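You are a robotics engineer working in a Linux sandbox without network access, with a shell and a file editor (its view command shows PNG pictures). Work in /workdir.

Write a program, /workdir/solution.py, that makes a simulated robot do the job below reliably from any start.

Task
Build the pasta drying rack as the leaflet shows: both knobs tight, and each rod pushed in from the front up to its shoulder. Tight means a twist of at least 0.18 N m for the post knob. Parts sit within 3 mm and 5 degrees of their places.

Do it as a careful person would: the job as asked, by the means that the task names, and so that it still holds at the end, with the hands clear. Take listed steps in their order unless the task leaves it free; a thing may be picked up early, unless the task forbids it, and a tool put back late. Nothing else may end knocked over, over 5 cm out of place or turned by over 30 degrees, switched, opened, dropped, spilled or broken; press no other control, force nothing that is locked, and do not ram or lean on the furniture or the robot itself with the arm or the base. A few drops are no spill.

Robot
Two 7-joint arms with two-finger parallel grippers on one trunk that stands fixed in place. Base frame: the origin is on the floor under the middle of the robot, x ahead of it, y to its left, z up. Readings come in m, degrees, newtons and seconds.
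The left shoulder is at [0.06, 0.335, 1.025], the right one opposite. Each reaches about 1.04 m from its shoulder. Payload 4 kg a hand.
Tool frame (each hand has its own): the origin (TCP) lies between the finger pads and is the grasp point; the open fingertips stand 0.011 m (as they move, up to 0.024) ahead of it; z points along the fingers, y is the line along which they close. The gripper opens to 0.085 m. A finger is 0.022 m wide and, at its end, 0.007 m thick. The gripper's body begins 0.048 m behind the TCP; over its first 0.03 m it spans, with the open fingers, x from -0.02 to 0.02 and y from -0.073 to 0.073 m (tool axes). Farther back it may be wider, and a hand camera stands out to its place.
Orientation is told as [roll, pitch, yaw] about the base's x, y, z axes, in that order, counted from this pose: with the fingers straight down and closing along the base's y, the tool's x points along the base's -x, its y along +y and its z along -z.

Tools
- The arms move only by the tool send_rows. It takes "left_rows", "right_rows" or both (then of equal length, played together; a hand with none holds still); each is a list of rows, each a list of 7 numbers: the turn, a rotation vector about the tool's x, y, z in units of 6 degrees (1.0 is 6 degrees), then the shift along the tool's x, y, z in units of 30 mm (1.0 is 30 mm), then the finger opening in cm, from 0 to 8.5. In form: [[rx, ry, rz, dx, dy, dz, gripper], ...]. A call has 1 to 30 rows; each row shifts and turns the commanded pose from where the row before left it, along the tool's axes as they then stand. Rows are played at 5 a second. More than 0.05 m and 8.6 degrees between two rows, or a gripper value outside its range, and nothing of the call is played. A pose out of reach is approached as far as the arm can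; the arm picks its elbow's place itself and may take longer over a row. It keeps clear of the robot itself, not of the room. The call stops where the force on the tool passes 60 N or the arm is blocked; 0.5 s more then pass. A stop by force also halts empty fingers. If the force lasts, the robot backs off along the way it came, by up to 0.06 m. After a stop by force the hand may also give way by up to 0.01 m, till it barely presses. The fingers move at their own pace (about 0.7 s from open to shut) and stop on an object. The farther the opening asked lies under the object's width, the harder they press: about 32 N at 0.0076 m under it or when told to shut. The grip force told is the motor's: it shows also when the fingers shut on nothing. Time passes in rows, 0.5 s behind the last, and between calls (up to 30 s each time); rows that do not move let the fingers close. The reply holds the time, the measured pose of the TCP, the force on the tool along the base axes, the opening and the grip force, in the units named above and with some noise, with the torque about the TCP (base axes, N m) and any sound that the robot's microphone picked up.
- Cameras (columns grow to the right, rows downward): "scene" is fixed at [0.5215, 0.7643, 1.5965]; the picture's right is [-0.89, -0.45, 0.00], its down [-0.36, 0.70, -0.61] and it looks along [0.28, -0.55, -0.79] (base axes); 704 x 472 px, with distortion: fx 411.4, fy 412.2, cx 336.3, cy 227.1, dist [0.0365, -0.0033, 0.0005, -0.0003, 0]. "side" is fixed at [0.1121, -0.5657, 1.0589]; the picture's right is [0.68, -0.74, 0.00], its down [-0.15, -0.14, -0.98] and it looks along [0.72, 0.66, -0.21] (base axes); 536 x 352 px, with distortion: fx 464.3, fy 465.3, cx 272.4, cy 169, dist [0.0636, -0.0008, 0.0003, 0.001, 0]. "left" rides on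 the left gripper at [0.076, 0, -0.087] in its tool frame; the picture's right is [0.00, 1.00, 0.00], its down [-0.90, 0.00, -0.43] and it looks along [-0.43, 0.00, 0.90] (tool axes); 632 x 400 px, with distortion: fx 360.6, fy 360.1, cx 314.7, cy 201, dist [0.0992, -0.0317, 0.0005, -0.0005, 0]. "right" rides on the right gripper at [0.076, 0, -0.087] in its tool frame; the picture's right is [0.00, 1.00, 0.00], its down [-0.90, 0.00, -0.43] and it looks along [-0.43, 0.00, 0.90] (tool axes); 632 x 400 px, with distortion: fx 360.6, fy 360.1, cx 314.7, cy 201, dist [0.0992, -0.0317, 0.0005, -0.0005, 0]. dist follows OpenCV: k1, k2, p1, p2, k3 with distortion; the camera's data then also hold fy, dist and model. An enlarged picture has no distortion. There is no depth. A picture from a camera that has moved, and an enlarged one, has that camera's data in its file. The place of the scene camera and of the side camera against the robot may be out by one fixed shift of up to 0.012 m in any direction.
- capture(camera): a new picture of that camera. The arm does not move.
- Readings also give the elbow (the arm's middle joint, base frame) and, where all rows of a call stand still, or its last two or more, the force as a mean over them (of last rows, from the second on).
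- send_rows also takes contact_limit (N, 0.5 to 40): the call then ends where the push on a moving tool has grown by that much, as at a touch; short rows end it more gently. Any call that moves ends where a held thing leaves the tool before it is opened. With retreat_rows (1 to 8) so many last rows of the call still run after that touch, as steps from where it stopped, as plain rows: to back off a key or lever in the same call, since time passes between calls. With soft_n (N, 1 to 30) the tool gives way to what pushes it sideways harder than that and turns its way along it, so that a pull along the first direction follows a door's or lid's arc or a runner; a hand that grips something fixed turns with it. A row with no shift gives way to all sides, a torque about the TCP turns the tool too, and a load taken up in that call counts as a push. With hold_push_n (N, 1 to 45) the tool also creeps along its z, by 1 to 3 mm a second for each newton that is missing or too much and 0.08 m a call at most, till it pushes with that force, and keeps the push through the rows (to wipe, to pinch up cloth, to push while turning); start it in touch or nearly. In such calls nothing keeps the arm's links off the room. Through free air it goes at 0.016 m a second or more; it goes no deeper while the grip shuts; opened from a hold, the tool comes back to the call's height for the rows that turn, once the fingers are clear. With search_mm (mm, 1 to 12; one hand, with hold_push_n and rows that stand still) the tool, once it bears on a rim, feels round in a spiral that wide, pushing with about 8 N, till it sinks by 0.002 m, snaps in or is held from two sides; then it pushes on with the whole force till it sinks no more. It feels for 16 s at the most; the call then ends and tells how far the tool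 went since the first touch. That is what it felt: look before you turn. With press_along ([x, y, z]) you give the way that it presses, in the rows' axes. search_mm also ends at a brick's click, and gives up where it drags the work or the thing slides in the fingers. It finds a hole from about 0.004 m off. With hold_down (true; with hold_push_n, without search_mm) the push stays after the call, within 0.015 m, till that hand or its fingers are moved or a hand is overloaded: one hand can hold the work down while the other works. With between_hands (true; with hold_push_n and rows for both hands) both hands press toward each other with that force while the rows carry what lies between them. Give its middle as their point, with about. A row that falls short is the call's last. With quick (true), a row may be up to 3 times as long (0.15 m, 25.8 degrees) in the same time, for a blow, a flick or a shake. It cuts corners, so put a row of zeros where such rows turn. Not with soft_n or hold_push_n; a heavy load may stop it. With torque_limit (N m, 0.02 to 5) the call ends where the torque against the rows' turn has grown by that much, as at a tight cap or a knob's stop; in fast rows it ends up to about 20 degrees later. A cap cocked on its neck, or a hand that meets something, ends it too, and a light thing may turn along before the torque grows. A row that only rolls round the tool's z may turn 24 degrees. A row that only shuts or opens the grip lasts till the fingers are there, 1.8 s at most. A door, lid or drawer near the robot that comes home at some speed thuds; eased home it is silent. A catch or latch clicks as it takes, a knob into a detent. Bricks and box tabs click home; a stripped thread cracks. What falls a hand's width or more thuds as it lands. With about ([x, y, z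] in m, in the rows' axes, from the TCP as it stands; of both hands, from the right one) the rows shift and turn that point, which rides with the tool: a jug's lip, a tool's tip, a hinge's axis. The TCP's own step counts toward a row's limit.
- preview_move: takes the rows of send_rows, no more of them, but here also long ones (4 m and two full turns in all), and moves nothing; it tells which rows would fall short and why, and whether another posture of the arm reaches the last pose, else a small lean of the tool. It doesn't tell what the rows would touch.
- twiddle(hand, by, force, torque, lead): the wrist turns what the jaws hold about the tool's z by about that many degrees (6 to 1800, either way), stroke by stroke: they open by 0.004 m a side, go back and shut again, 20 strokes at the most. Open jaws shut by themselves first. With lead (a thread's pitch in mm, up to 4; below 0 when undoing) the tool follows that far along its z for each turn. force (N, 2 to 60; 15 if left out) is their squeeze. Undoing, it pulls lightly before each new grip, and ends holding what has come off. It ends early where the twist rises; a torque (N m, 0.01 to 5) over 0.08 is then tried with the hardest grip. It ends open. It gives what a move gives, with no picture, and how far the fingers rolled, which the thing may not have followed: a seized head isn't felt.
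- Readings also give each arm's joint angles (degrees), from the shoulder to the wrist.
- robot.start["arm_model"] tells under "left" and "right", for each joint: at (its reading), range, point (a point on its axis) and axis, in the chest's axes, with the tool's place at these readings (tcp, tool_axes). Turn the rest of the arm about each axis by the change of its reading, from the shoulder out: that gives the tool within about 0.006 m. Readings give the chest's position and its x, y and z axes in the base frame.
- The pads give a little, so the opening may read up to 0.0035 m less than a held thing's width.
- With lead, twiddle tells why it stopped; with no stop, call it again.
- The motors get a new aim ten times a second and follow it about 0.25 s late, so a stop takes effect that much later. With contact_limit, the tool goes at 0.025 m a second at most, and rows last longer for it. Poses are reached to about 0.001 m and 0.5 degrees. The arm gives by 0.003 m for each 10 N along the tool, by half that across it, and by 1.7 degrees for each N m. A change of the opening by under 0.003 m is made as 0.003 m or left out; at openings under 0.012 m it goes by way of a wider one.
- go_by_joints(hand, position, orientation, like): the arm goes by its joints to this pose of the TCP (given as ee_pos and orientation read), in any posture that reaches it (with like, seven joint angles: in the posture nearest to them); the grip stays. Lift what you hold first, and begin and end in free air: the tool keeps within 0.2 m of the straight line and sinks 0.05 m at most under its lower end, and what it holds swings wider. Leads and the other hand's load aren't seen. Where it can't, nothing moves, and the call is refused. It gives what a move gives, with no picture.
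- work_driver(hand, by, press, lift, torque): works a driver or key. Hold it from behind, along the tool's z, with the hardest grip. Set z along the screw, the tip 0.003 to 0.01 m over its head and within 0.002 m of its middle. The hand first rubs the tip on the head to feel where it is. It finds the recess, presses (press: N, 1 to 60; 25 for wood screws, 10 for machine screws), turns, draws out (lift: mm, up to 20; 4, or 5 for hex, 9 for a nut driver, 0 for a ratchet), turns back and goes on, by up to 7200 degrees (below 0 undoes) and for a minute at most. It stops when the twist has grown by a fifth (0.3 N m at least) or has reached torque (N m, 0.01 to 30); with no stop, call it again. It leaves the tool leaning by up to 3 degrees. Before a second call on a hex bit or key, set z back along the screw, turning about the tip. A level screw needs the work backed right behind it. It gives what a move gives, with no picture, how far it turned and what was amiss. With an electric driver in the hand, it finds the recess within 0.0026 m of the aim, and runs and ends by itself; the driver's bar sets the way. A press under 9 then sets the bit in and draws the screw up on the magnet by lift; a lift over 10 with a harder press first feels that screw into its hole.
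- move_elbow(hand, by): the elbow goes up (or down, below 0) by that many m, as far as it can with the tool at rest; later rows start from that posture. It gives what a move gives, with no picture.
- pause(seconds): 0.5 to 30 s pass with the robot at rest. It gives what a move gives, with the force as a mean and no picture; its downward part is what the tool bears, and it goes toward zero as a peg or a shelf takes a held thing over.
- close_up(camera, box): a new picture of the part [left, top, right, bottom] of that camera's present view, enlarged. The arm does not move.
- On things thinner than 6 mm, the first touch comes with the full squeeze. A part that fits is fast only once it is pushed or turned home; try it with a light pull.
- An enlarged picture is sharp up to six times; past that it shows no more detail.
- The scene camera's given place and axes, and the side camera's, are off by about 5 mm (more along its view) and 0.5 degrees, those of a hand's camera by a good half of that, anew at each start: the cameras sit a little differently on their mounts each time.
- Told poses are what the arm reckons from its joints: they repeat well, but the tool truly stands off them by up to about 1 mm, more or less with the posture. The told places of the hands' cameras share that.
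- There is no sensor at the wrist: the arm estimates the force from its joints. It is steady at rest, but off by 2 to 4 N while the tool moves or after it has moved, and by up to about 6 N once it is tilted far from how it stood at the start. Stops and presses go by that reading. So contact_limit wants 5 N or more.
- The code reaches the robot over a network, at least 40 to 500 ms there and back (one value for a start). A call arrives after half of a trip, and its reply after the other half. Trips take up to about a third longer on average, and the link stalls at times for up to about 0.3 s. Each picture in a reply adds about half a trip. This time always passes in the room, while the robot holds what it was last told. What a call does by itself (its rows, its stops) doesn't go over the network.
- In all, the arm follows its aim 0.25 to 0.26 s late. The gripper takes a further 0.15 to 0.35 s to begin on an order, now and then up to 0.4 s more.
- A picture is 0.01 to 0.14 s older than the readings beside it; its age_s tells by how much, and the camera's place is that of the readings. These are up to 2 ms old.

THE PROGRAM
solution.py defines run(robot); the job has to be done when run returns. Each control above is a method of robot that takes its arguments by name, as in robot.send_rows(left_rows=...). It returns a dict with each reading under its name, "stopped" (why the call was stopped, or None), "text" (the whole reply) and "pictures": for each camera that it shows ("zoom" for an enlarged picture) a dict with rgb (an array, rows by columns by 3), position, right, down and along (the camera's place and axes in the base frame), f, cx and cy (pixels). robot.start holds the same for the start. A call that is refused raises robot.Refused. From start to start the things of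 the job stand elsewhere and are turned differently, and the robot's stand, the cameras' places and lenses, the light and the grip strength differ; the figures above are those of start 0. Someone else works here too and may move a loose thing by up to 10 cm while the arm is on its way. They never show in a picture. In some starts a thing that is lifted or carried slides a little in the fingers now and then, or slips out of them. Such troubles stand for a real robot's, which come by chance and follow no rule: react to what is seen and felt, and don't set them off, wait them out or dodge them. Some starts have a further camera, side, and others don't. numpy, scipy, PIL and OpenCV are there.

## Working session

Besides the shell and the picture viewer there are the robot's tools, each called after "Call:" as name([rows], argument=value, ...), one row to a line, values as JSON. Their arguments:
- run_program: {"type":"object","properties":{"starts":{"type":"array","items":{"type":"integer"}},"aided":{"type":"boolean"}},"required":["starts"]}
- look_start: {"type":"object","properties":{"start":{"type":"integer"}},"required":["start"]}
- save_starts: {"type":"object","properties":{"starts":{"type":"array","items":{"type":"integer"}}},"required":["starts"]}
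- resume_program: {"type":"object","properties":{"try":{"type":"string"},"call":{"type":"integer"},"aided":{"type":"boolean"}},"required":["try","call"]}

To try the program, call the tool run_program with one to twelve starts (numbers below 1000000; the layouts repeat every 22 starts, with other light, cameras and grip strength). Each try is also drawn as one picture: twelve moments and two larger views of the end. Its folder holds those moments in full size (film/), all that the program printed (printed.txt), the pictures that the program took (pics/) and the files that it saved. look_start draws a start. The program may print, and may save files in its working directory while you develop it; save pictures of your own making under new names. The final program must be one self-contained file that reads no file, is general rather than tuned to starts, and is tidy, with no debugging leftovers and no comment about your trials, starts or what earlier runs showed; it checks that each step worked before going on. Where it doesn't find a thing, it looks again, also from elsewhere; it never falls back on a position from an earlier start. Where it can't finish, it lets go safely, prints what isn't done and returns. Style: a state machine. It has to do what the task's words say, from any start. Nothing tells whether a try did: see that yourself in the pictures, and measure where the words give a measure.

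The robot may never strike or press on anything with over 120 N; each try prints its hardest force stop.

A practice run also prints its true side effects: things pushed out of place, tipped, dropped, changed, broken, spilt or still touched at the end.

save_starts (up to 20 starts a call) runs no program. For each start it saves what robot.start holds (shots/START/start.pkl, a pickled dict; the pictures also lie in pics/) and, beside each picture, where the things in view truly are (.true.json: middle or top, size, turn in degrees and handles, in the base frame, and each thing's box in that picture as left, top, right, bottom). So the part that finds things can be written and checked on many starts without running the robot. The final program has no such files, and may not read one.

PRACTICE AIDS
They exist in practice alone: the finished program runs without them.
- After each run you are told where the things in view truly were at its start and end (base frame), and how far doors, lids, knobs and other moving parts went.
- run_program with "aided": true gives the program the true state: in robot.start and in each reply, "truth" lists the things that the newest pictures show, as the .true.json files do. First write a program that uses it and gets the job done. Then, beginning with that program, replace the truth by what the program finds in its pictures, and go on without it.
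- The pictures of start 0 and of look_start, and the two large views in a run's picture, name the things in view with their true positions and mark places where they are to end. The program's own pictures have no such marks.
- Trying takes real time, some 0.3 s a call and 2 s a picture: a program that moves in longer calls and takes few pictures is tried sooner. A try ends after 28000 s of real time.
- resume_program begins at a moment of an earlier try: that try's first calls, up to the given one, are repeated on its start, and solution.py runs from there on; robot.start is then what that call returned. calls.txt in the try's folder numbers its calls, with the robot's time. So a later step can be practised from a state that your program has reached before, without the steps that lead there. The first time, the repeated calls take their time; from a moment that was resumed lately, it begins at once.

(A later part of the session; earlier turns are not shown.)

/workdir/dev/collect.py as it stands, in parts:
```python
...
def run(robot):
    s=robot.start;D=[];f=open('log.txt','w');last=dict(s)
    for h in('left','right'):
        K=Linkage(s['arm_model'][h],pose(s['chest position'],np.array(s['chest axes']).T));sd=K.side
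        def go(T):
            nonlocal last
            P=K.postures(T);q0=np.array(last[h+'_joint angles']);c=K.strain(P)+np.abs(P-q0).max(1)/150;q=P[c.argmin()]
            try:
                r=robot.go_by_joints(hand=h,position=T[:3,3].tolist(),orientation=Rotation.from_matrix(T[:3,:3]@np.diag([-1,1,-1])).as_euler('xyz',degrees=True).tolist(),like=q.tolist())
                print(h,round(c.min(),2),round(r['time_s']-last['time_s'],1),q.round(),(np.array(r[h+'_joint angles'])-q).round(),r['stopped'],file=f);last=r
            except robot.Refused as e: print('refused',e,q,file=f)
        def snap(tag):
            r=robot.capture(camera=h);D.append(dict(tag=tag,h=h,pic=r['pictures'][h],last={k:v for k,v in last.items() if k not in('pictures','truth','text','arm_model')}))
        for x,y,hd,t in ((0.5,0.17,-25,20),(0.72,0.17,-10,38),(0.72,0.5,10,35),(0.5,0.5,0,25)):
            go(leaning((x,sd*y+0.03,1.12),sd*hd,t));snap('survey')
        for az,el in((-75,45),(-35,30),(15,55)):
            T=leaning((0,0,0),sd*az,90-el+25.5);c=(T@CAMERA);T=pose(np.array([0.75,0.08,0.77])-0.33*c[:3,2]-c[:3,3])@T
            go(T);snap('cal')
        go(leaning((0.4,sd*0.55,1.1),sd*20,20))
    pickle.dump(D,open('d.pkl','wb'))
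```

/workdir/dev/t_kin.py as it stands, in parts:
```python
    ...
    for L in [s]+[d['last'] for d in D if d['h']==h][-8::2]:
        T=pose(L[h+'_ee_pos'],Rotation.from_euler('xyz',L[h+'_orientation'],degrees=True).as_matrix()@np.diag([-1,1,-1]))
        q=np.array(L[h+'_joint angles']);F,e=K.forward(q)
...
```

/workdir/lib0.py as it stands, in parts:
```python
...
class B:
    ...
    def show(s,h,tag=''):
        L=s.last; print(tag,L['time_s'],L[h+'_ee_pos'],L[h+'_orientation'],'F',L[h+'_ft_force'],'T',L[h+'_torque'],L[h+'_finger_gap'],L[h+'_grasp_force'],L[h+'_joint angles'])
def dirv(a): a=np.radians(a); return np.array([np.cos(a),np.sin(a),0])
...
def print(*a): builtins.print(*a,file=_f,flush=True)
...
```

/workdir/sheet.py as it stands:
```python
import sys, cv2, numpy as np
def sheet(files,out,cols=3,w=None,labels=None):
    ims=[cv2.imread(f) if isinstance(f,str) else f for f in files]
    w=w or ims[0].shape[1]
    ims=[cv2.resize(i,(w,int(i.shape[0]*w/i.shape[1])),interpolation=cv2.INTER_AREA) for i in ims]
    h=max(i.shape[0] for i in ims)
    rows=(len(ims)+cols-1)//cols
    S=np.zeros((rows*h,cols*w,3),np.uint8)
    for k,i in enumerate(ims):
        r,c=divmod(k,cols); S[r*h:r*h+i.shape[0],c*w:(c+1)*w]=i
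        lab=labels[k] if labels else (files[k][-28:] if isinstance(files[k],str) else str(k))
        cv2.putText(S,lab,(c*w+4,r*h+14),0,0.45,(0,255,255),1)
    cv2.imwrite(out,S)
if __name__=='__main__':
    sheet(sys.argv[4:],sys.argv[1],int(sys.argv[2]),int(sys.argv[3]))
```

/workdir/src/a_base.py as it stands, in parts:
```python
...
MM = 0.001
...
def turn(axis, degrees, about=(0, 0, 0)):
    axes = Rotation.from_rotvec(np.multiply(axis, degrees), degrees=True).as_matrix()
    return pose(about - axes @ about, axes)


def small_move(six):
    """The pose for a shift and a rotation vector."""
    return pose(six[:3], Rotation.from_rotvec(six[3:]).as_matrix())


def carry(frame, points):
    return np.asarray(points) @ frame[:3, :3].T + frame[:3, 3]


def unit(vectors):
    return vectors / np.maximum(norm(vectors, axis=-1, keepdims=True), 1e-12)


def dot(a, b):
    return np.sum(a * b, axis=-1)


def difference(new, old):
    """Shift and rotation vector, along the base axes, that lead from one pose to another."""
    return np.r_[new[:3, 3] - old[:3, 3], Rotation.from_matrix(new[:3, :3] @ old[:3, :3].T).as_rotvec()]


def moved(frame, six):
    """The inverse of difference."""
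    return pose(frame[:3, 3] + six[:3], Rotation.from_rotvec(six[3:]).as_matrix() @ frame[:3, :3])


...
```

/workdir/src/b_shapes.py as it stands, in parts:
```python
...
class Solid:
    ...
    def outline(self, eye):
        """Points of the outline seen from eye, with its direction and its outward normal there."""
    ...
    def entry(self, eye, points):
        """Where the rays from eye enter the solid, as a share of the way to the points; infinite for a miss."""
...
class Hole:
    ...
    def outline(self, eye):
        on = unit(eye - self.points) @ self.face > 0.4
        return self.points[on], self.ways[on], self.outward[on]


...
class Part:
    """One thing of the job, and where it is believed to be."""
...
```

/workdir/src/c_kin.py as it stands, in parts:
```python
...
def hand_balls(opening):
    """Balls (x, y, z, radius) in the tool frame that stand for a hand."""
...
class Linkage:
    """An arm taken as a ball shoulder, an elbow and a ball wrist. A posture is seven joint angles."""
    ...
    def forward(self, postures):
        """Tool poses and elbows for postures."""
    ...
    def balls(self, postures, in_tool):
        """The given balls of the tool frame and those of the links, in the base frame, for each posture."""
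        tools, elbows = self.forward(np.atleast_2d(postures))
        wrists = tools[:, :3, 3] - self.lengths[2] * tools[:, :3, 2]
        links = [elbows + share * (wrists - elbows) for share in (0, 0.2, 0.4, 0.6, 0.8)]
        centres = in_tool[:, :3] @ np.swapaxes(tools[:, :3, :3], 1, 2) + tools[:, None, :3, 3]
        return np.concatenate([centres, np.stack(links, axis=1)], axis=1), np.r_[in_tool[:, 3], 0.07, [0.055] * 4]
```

```bash
cd /workdir && cat > src/d_vision.py <<'E'
# ---------------------------------------------------------------- seeing

# Tint of each material against the table top, as log(red / green) and log(blue / green),
# the spread of both, and the range of its log brightness against the table top.
MATERIALS = {
    "table": ((0.0, 0.0), (0.12, 0.10), (-1.5, 1.0)),
    "marble": ((0.27, -0.22), (0.09, 0.09), (-0.8, 2.0)),
    "steel": ((0.23, -0.18), (0.10, 0.10), (-1.0, 2.0)),
    "beech": ((0.43, -0.49), (0.13, 0.12), (-0.8, 2.0)),
    "oak": ((0.58, -0.56), (0.15, 0.11), (-1.0, 2.0)),
    "walnut": ((0.62, -0.45), (0.16, 0.14), (-2.5, -0.2)),
    "red": ((1.30, -0.22), (0.33, 0.18), (-2.5, 1.0)),
    "green": ((-0.25, -0.48), (0.22, 0.16), (-2.5, 1.0)),
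}


class View:
    """A picture of a hand camera, with the camera's place and what the arms hide in it."""

    def __init__(self, picture, arm, arm_balls):
        self.rgb = np.asarray(picture["rgb"], np.float32)
        self.size = np.array(self.rgb.shape[1::-1])
        self.focal = np.array([picture["f"], picture.get("fy", picture["f"])])
        self.centre = np.array([picture["cx"], picture["cy"]])
        self.distortion = np.array(picture.get("dist", [0] * 5), float)
        axes = Rotation.from_matrix(np.column_stack([picture[key] for key in ("right", "down", "along")]))
        self.arm, self.told, self.nudge = arm, pose(picture["position"], axes.as_matrix()), np.zeros(6)
        logs = np.log(cv2.GaussianBlur(self.rgb, (0, 0), 0.8) + 4)
        self.tint = np.dstack([logs[..., 0] - logs[..., 1], logs[..., 2] - logs[..., 1], logs[..., 1]])
        blue = (self.tint[..., 1] - self.tint[..., 0] > 0.25) & (self.tint[..., 1] > 0) & (self.tint[..., 2] > 3.8)
        if blue.mean() > 0.03:
            arm.table_tint = np.median(self.tint[blue], axis=0)
        self.tint -= arm.table_tint
        self.maps = {}
        self.arm_range = self.range_to(*arm_balls)

    @property
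    def pose(self):
        return self.told @ small_move(self.arm.mount + self.nudge)

    def range_to(self, centres, radii):
        """For every fourth pixel, how far away the nearest of the balls is."""
        pixels = np.dstack(np.meshgrid(*(np.arange(1.5, n, 4) for n in self.size)))
        flat = cv2.undistortPoints(((pixels - self.centre) / self.focal).reshape(-1, 1, 2), np.eye(3), self.distortion)
        rays = unit(np.c_[flat[:, 0], np.ones(len(flat))]).astype(np.float32)
        centres, radii = carry(inv(self.pose), centres), np.maximum(radii, 7 * MM)
        ahead = (centres[:, 2] > 0) & (norm(centres, axis=1) > radii + 12 * MM)
        along = rays @ centres[ahead].T.astype(np.float32)
        inside = along ** 2 + (radii ** 2 - dot(centres, centres))[ahead].astype(np.float32)
        return np.where(inside > 0, along, np.inf).min(axis=1).reshape(pixels.shape[:2])

    def likeness(self, colour):
        """For each pixel, from 0 to 1, how much it looks like the material."""
        if colour not in self.maps:
            tint, spread, (darkest, lightest) = MATERIALS[colour]
            off = np.sum(((self.tint[..., :2] - tint) / spread) ** 2, axis=-1)
            off += ((self.tint[..., 2] - np.clip(self.tint[..., 2], darkest, lightest)) / 0.15) ** 2
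            self.maps[colour] = (1 / (1 + (off / 2.2) ** 3)).astype(np.float32)
        return self.maps[colour]

    def project(self, points):
        local = carry(inv(self.pose), points)
        flat = np.clip(local[..., :2] / np.maximum(local[..., 2:], MM), -1.3, 1.3)
        k1, k2, p1, p2, k3 = self.distortion
        r2 = dot(flat, flat)[..., None]
        flat = flat * (1 + r2 * (k1 + r2 * (k2 + r2 * k3)) + 2 * (flat @ (p2, p1))[..., None]) + r2 * (p2, p1)
        return flat * self.focal + self.centre

    def shows(self, points, parts=()):
        """Which of the points are in the picture, hidden neither by an arm nor by one of the parts."""
        pixels, eye = self.project(points), self.pose[:3, 3]
        shown = np.all((pixels > 3) & (pixels < self.size - 4), axis=-1)
        column, row = (pixels[shown] // 4).astype(int).T
        shown[shown] = norm(points[shown] - eye, axis=-1) < self.arm_range[row, column]
        return shown & in_sight(eye, points, parts)


def in_sight(eye, points, parts):
    clear = np.ones(len(points), bool)
    for part in parts:
        back = inv(part.pose)
        local_eye, local = carry(back, eye), carry(back, points)
        for solid in part.shape.solids:
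            clear &= solid.entry(local_eye, local) > 1
    return clear


def sample(image, pixels):
    return cv2.remap(image, pixels.astype(np.float32), None, cv2.INTER_LINEAR, borderMode=cv2.BORDER_REPLICATE)


class Contour:
    """The outline that a part should show in a view, and where the picture has it."""

    def __init__(self, view, part, others):
        eye = view.pose[:3, 3]
        local_eye = carry(inv(part.pose), eye)
        pieces = part.shape.solids + part.shape.holes
        outlines = [piece.outline(local_eye) for piece in pieces]
        colours = np.repeat([piece.colour for piece in pieces], [len(outline[0]) for outline in outlines])
        points, ways, outward = (np.concatenate(column) for column in zip(*outlines))
        beside = points + outward * norm(points - local_eye, axis=1, keepdims=True) * 2 / view.focal[0]
        keep = view.shows(carry(part.pose, beside), [other for other in others if other is not part])
        for solid in part.shape.solids:
            keep &= (colours == "hole") | (solid.entry(local_eye, beside) > np.where(colours == solid.colour, 9, 1))
        self.view, self.part, self.points, self.colours = view, part, points[keep], colours[keep]
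        here, ahead, aside = (self.pixels(step[keep] * MM) for step in (0 * ways, ways, outward))
        self.normals = unit(ahead - here)[:, ::-1] * (1, -1)
        self.normals *= np.sign(dot(self.normals, aside - here))[:, None]
        self.found, self.quality = here, np.zeros(len(here))

    def pixels(self, step=0):
        return self.view.project(carry(self.part.pose, self.points + step))

    def misses(self):
        return dot(self.normals, self.found - self.pixels())

    def slopes(self):
        """How the outline moves, in pixels, with the part's pose and with the camera's."""
        camera, points = self.view.pose, carry(self.part.pose, self.points)
        local = carry(inv(camera), points)
        pull = np.c_[self.normals, -dot(self.normals, local[:, :2]) / local[:, 2]] * self.view.focal[0] / local[:, 2:]
        base = pull @ camera[:3, :3].T
        return np.c_[base, np.cross(points - self.part.pose[:3, 3], base)], -np.c_[pull, np.cross(local, pull)]

    def search(self, spread):
        """Looks across the outline for the edge of each point's material, as far as the pose may be out."""
        here = self.pixels()
        reach = np.clip(2.5 * norm(self.slopes()[0] * spread, axis=1), 2.5, 45)[:, None]
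        steps = np.arange(-int(reach.max()) - 4, int(reach.max()) + 5)
        line = here[:, None] + steps[:, None] * self.normals[:, None]
        lines = [line + k * (self.normals[:, ::-1] * (1, -1))[:, None] for k in (-1, 0, 1)]
        rgb = np.mean([sample(self.view.rgb, pixels) for pixels in lines], axis=0)
        inner, outer, change = rgb[:, :-4], rgb[:, 4:], (rgb[:, 3:-1] - rgb[:, 1:-3]) / 2
        shading = dot(change, unit(inner))
        strength = np.sqrt(np.maximum(dot(change, change) - 0.94 * shading ** 2, 0))
        plausible = np.zeros_like(strength)
        for colour in set(self.colours):
            rows = self.colours == colour
            if colour == "hole":
                strength[rows] = np.maximum(shading[rows], 0) * 0.4
                plausible[rows] = np.clip(3 * (1 - inner[rows].sum(axis=2) / (outer[rows].sum(axis=2) + 1)), 0, 1)
            else:
                like = sample(self.view.likeness(colour), line[rows])
                plausible[rows] = like[:, :-4] * (1 - 0.7 * like[:, 4:])
        before, at, after = strength[:, :-2], strength[:, 1:-1], strength[:, 2:]
        quality = plausible[:, 1:-1] * at ** 2 / (at ** 2 + 16) * (at >= np.maximum(before, after))
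        offsets = steps[3:-3] + np.clip((after - before) / (4 * at - 2 * (before + after) + 1e-6), -0.5, 0.5)
        quality *= np.abs(offsets) < reach
        best = np.arange(len(here)), np.argmax(quality * np.exp(-(offsets / reach) ** 2), axis=1)
        self.found, self.quality = here + offsets[best][:, None] * self.normals, quality[best]

    def support(self):
        """For each point, from 0 to 1, how well the picture bears it out."""
        return np.minimum(self.quality * 4, 1) * np.exp(-(self.misses() / 1.5) ** 2)


def leeway(level, height, tilt, heading):
    """How far a pose may be out: in mm level and in height, in degrees of tilt and of heading."""
    return np.r_[np.array([level, level, height]) * MM, np.radians([tilt, tilt, heading])]


ARM_LEEWAY = leeway(0.7, 0.7, 0.1, 0.1)
MOUNT_LEEWAY = leeway(3, 4, 0.4, 0.4)


def fit(views, leeways, others, mounts=False):
    """Moves the parts, the keys of leeways, till their outlines agree with the views.

    Each view is nudged too, so parts seen together come out right against each other.
    With mounts, the cameras' seats on the hands are measured as well.
    Returns for each part the share of its outline that the pictures bear out.
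    """
    parts = list(leeways)
    arms = list(dict.fromkeys(view.arm for view in views)) if mounts else []
    slots = {item: np.arange(6) + 6 * k for k, item in enumerate(parts + views + arms)}
    stiffness = np.concatenate([*leeways.values()] + [ARM_LEEWAY] * len(views) + [MOUNT_LEEWAY] * len(arms)) ** -2.0
    first = [part.pose for part in parts]
    for narrowing in (1, 0.6, 0.3, 0.12, 0, 0):
        contours = [Contour(view, part, others) for view in views for part in parts]
        contours = [contour for contour in contours if len(contour.points) > 3]
        for contour in contours:
            contour.search((leeways[contour.part] + (MOUNT_LEEWAY if mounts else ARM_LEEWAY)) * narrowing)
        for easing in (1, 0.5, 0.25):
            offsets = ([difference(part.pose, old) for part, old in zip(parts, first)]
                       + [view.nudge for view in views] + [arm.mount for arm in arms])
            matrix, vector = np.diag(stiffness), -stiffness * np.concatenate(offsets)
            for contour in contours:
                by_part, by_camera = contour.slopes()
                items = [contour.part, contour.view] + [contour.view.arm] * mounts
                columns = np.concatenate([slots[item] for item in items])
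                slopes, misses = np.hstack([by_part] + [by_camera] * (len(items) - 1)), contour.misses()
                scale = 0.7 + norm(by_part * leeways[contour.part], axis=1) * narrowing * easing
                weighted = slopes.T * contour.quality / (1 + (misses / scale) ** 2) / scale
                matrix[np.ix_(columns, columns)] += weighted @ slopes
                vector[columns] += weighted @ misses
            step = np.linalg.solve(matrix, vector)
            for part in parts:
                part.pose = moved(part.pose, step[slots[part]])
            for view in views:
                view.nudge = view.nudge + step[slots[view]]
            for arm in arms:
                arm.mount = arm.mount + step[slots[arm]]
    support = {part: np.concatenate([c.support() for c in contours if c.part is part] + [np.zeros(5)])
               for part in parts}
    return {part: values.mean() for part, values in support.items()}


class Chart:
    """The views laid together as seen from above."""

    CORNER, EXTENT = np.array([0.2, -1.0]), np.array([1.15, 2.05])

    def __init__(self, views, standing=(), cell=3 * MM):
        self.views, self.standing, self.cell = views, standing, cell
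        self.grid = self.CORNER + cell * np.dstack(np.indices((self.EXTENT / cell).astype(int)))

    def layers(self, colours, height):
        """For each view the likeness to the colours in a level plane, and where it shows that plane."""
        points = np.dstack([self.grid, np.full(self.grid.shape[:2], height)])
        for view in self.views:
            shown = view.shows(points.reshape(-1, 3), self.standing).reshape(points.shape[:2])
            pixels = view.project(points)
            yield np.array([sample(view.likeness(colour), pixels) * shown for colour in colours]), shown

    def mean(self, colours, height):
        total = count = 0
        for likeness, shown in self.layers(colours, height):
            total, count = total + likeness, count + shown
        return (total / np.maximum(count, 1)).astype(np.float32), count

    def sharpest(self, colour, heights):
        """The height at which the views agree best on where the colour is."""
        def agreement(height):
            (likeness,), count = self.mean([colour], height)
            return np.sum(likeness ** 2 * (count > 1) * count) / (np.sum(likeness * (count > 1) * count) + 1)
        return max(heights, key=agreement)

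    def stencil(self, shape, frame, colours):
        """For each colour, the weights that pick out the shape lying in that pose."""
        radius = int(norm(carry(frame, shape.corners)[:, :2], axis=1).max() / self.cell) + 8
        masks = np.zeros((len(colours), 2 * radius + 1, 2 * radius + 1), np.float32)
        for solid in shape.solids:
            corners = (carry(frame, solid.corners)[:, 1::-1] / self.cell + radius) * 16
            cv2.fillConvexPoly(masks[colours.index(solid.colour)], cv2.convexHull(corners.astype(np.int32)), 1, shift=4)
        away = ndimage.distance_transform_edt(masks.sum(axis=0) == 0) * self.cell
        border = (away > 4 * MM) & (away < 14 * MM)
        masks /= masks.sum(axis=(1, 2), keepdims=True)
        masks[0] -= border / border.sum()
        masks[1:] *= 0.3
        return masks

    def guesses(self, shape, level, most):
        """Poses in which the shape may lie on a top of that height, the likeliest first."""
        colours = list(dict.fromkeys(solid.colour for solid in shape.solids))
        stance = shape.stances[0]
        layers, _ = self.mean(colours, level + 0.6 * carry(stance, shape.corners)[:, 2].max())
        headings = np.arange(0, 1 if shape is KNOB else 360 if len(colours) > 1 else 180, 4)
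        score, heading = np.zeros(layers.shape[1:]), np.zeros(layers.shape[1:])
        for angle in headings:
            masks = self.stencil(shape, turn(Z, angle) @ stance, colours)
            match = sum(cv2.filter2D(layer, -1, mask) for layer, mask in zip(layers, masks))
            score, heading = np.maximum(score, match), np.where(match > score, angle, heading)
        result = []
        while len(result) < most and score.max() > 0.25:
            cell = np.unravel_index(score.argmax(), score.shape)
            spot = pose(np.r_[self.grid[cell], level]) @ turn(Z, heading[cell])
            result.append(spot)
            corners = (carry(spot @ stance, shape.corners)[:, :2] - self.CORNER)[:, ::-1] / self.cell
            hull = cv2.convexHull(corners.round().astype(np.int32))
            cv2.fillConvexPoly(score, hull, 0)
            cv2.polylines(score, [hull], True, 0, 3)
        return result
E
cat > dev/common.py <<'E'
import pickle,sys,time,glob
for _f in sorted(glob.glob('/workdir/src/[a-z]_*.py'),key=lambda f:f.replace('c_kin','a_z')): exec(compile(open(_f).read(),_f,'exec'))
sys.path.insert(0,'/workdir')
from sheet import sheet
np.set_printoptions(precision=2,suppress=True,linewidth=170)
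exec(open('/workdir/dev/draw.py').read())
TRUTH=pickle.load(open('/workdir/truth_all.pkl','rb'))
S0=pickle.load(open('/workdir/shots/0/start.pkl','rb'))
class FA:
    def __init__(s,h): s.name=h;s.mount=np.zeros(6);s.table_tint=np.zeros(3);s.K=Linkage(S0['arm_model'][h],pose(S0['chest position'],np.array(S0['chest axes']).T))
def tool_of(L,h): return pose(L[h+'_ee_pos'],Rotation.from_euler('xyz',L[h+'_orientation'],degrees=True).as_matrix()@np.diag([-1,1,-1]))
def load(run):
    D=pickle.load(open(f'/workdir/runs/{run}/d.pkl','rb'));A={h:FA(h) for h in('left','right')};V=[]
    for d in D:
        L=d['last'];cs=[];rs=[]
        for h in A:
            q=L[h+'_joint angles'];c,r=A[h].K.balls(q,hand_balls(L[h+'_finger_gap']));cs.append(c[0]+tool_of(L,h)[:3,3]-A[h].K.forward(q)[0][:3,3]);rs.append(r)
        v=View(d['pic'],A[d['h']],(np.vstack(cs),np.concatenate(rs)));v.tag=d['tag'];V.append(v)
    return A,V
E
cat > dev/draw.py <<'E'
def overlay(view,parts,others=None,k=2,box=None):
    I=cv2.resize(view.rgb[...,::-1].astype(np.uint8),None,fx=k,fy=k,interpolation=cv2.INTER_CUBIC)
    for p in parts:
        c=Contour(view,p,parts if others is None else others)
        if len(c.points)<1: continue
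        c.search(np.zeros(6))
        for u,s in zip(c.pixels(),c.support()):
            cv2.circle(I,tuple((((u+.5)*k-.5)*16).astype(int)),16,(0,255,0) if s>.5 else (0,255,255) if s>.2 else (255,0,255),-1,cv2.LINE_AA,4)
    if box is not None: I=I[box[1]*k:box[3]*k,box[0]*k:box[2]*k]
    return I
E
cat > dev/t_vis.py <<'E'
exec(open('/workdir/dev/common.py').read())
run=sys.argv[1];t=time.time();A,V=load(run);print('load',time.time()-t)
SV=[v for v in V if v.tag=='survey']
t=time.time();z=Chart(SV,cell=8*MM).sharpest('beech',np.arange(.6,.92,.01));print(z,time.time()-t)
C=Chart(SV);parts=[]
for sh in SHAPES:
  for lv in ((0,17) if sh is ROD else (0,)):
    t=time.time();G=C.guesses(sh,0.74+lv*MM,sh.count+2);t1=time.time()-t
    for g in G:
        p=Part(sh,g@sh.stances[0]);m0=p.middle;t=time.time();s=fit(SV,{p:leeway(4,4,.5,2)},[])[p]
        print(sh.name,lv,(m0*1000).round(),(p.middle*1000).round(1),round(s,2),f'{t1:.1f} {time.time()-t:.1f}')
        if s>.5: parts.append(p)
sheet([overlay(v,parts) for v in SV[:2]+SV[4:]],'v/a.png',2,950)
E
python3 dev/t_vis.py 019_start3
```

```text
load 0.31618666648864746
0.7600000000000001 1.7137346267700195
foot 0 [761. 128. 755.] [760.7 127.4 753. ] 0.91 1.1 0.1
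foot 0 [ 989. -751.  755.] [ 991.4 -755.3  756.9] 0.11 1.1 0.0
foot 0 [1061.   74.  755.] [1062.8   76.9  752.4] 0.15 1.1 0.1
rod rest 0 [ 638. -238.  752.] [ 636.4 -238.   748.2] 0.66 0.9 0.1
rod rest 0 [374. 599. 752.] [374.  592.5 753.2] 0.22 0.9 0.1
rod rest 0 [680. 863. 752.] [679.5 869.4 746.7] 0.81 0.9 0.1
beam 0 [665. 335. 754.] [664.  336.2 752. ] 0.66 0.9 0.1
beam 0 [ 749. -616.  754.] [ 744.8 -611.2  766. ] 0.57 0.9 0.1
beam 0 [497. 335. 754.] [498.  336.3 753.4] 0.35 0.9 0.1
post 0 [650. 389. 752.] [648.9 390.  748.3] 0.88 2.2 0.1
post 0 [728. 503. 752.] [725.  505.7 748.7] 0.87 2.2 0.1
post 0 [773. 338. 752.] [769.7 335.7 758.8] 0.49 2.2 0.1
post 0 [935. 968. 752.] [935.1 974.8 758.6] 0.66 2.2 0.0
knob 0 [605.  74. 758.] [604.2  72.2 754.7] 0.65 0.5 0.1
knob 0 [581. 194. 758.] [581.3 195.6 755.2] 0.66 0.5 0.1
rod 0 [509. -79. 747.] [508.4 -81.1 746. ] 0.67 2.1 0.1
rod 0 [914. 971. 747.] [912.6 971.5 747.8] 0.44 2.1 0.1
rod 0 [ 677. -322.  747.] [ 675.6 -321.1  758. ] 0.84 2.1 0.1
rod 0 [647. 389. 747.] [644.4 380.9 745.1] 0.36 2.1 0.1
rod 0 [ 650. -256.  747.] [ 650.2 -255.1  749.2] 0.85 2.1 0.1
rod 0 [ 665. -289.  747.] [ 661.4 -288.3  760.1] 0.85 2.1 0.1
rod 0 [719. 509. 747.] [719.5 511.5 749.9] 0.36 2.1 0.1
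rod 0 [ 638. -220.  747.] [ 637.4 -220.8  752.6] 0.81 2.1 0.1
rod 17 [ 662. -289.  764.] [ 661.3 -288.3  762.4] 0.84 2.1 0.1
rod 17 [ 653. -253.  764.] [ 649.8 -254.1  760.1] 0.81 2.1 0.1
rod 17 [ 674. -322.  764.] [ 675.3 -321.3  761.2] 0.83 2.1 0.1
rod 17 [ 638. -220.  764.] [ 637.6 -219.8  759.7] 0.8 2.1 0.1
rod 17 [905. 956. 764.] [904.2 956.7 764.7] 0.46 2.1 0.1
rod 17 [ 626. -187.  764.] [ 623.7 -185.8  760.1] 0.83 2.1 0.1
rod 17 [701. 521. 764.] [700.2 527.2 758.6] 0.45 2.1 0.1
rod 17 [620. 392. 764.] [610.  389.6 771.5] 0.41 2.1 0.1
```

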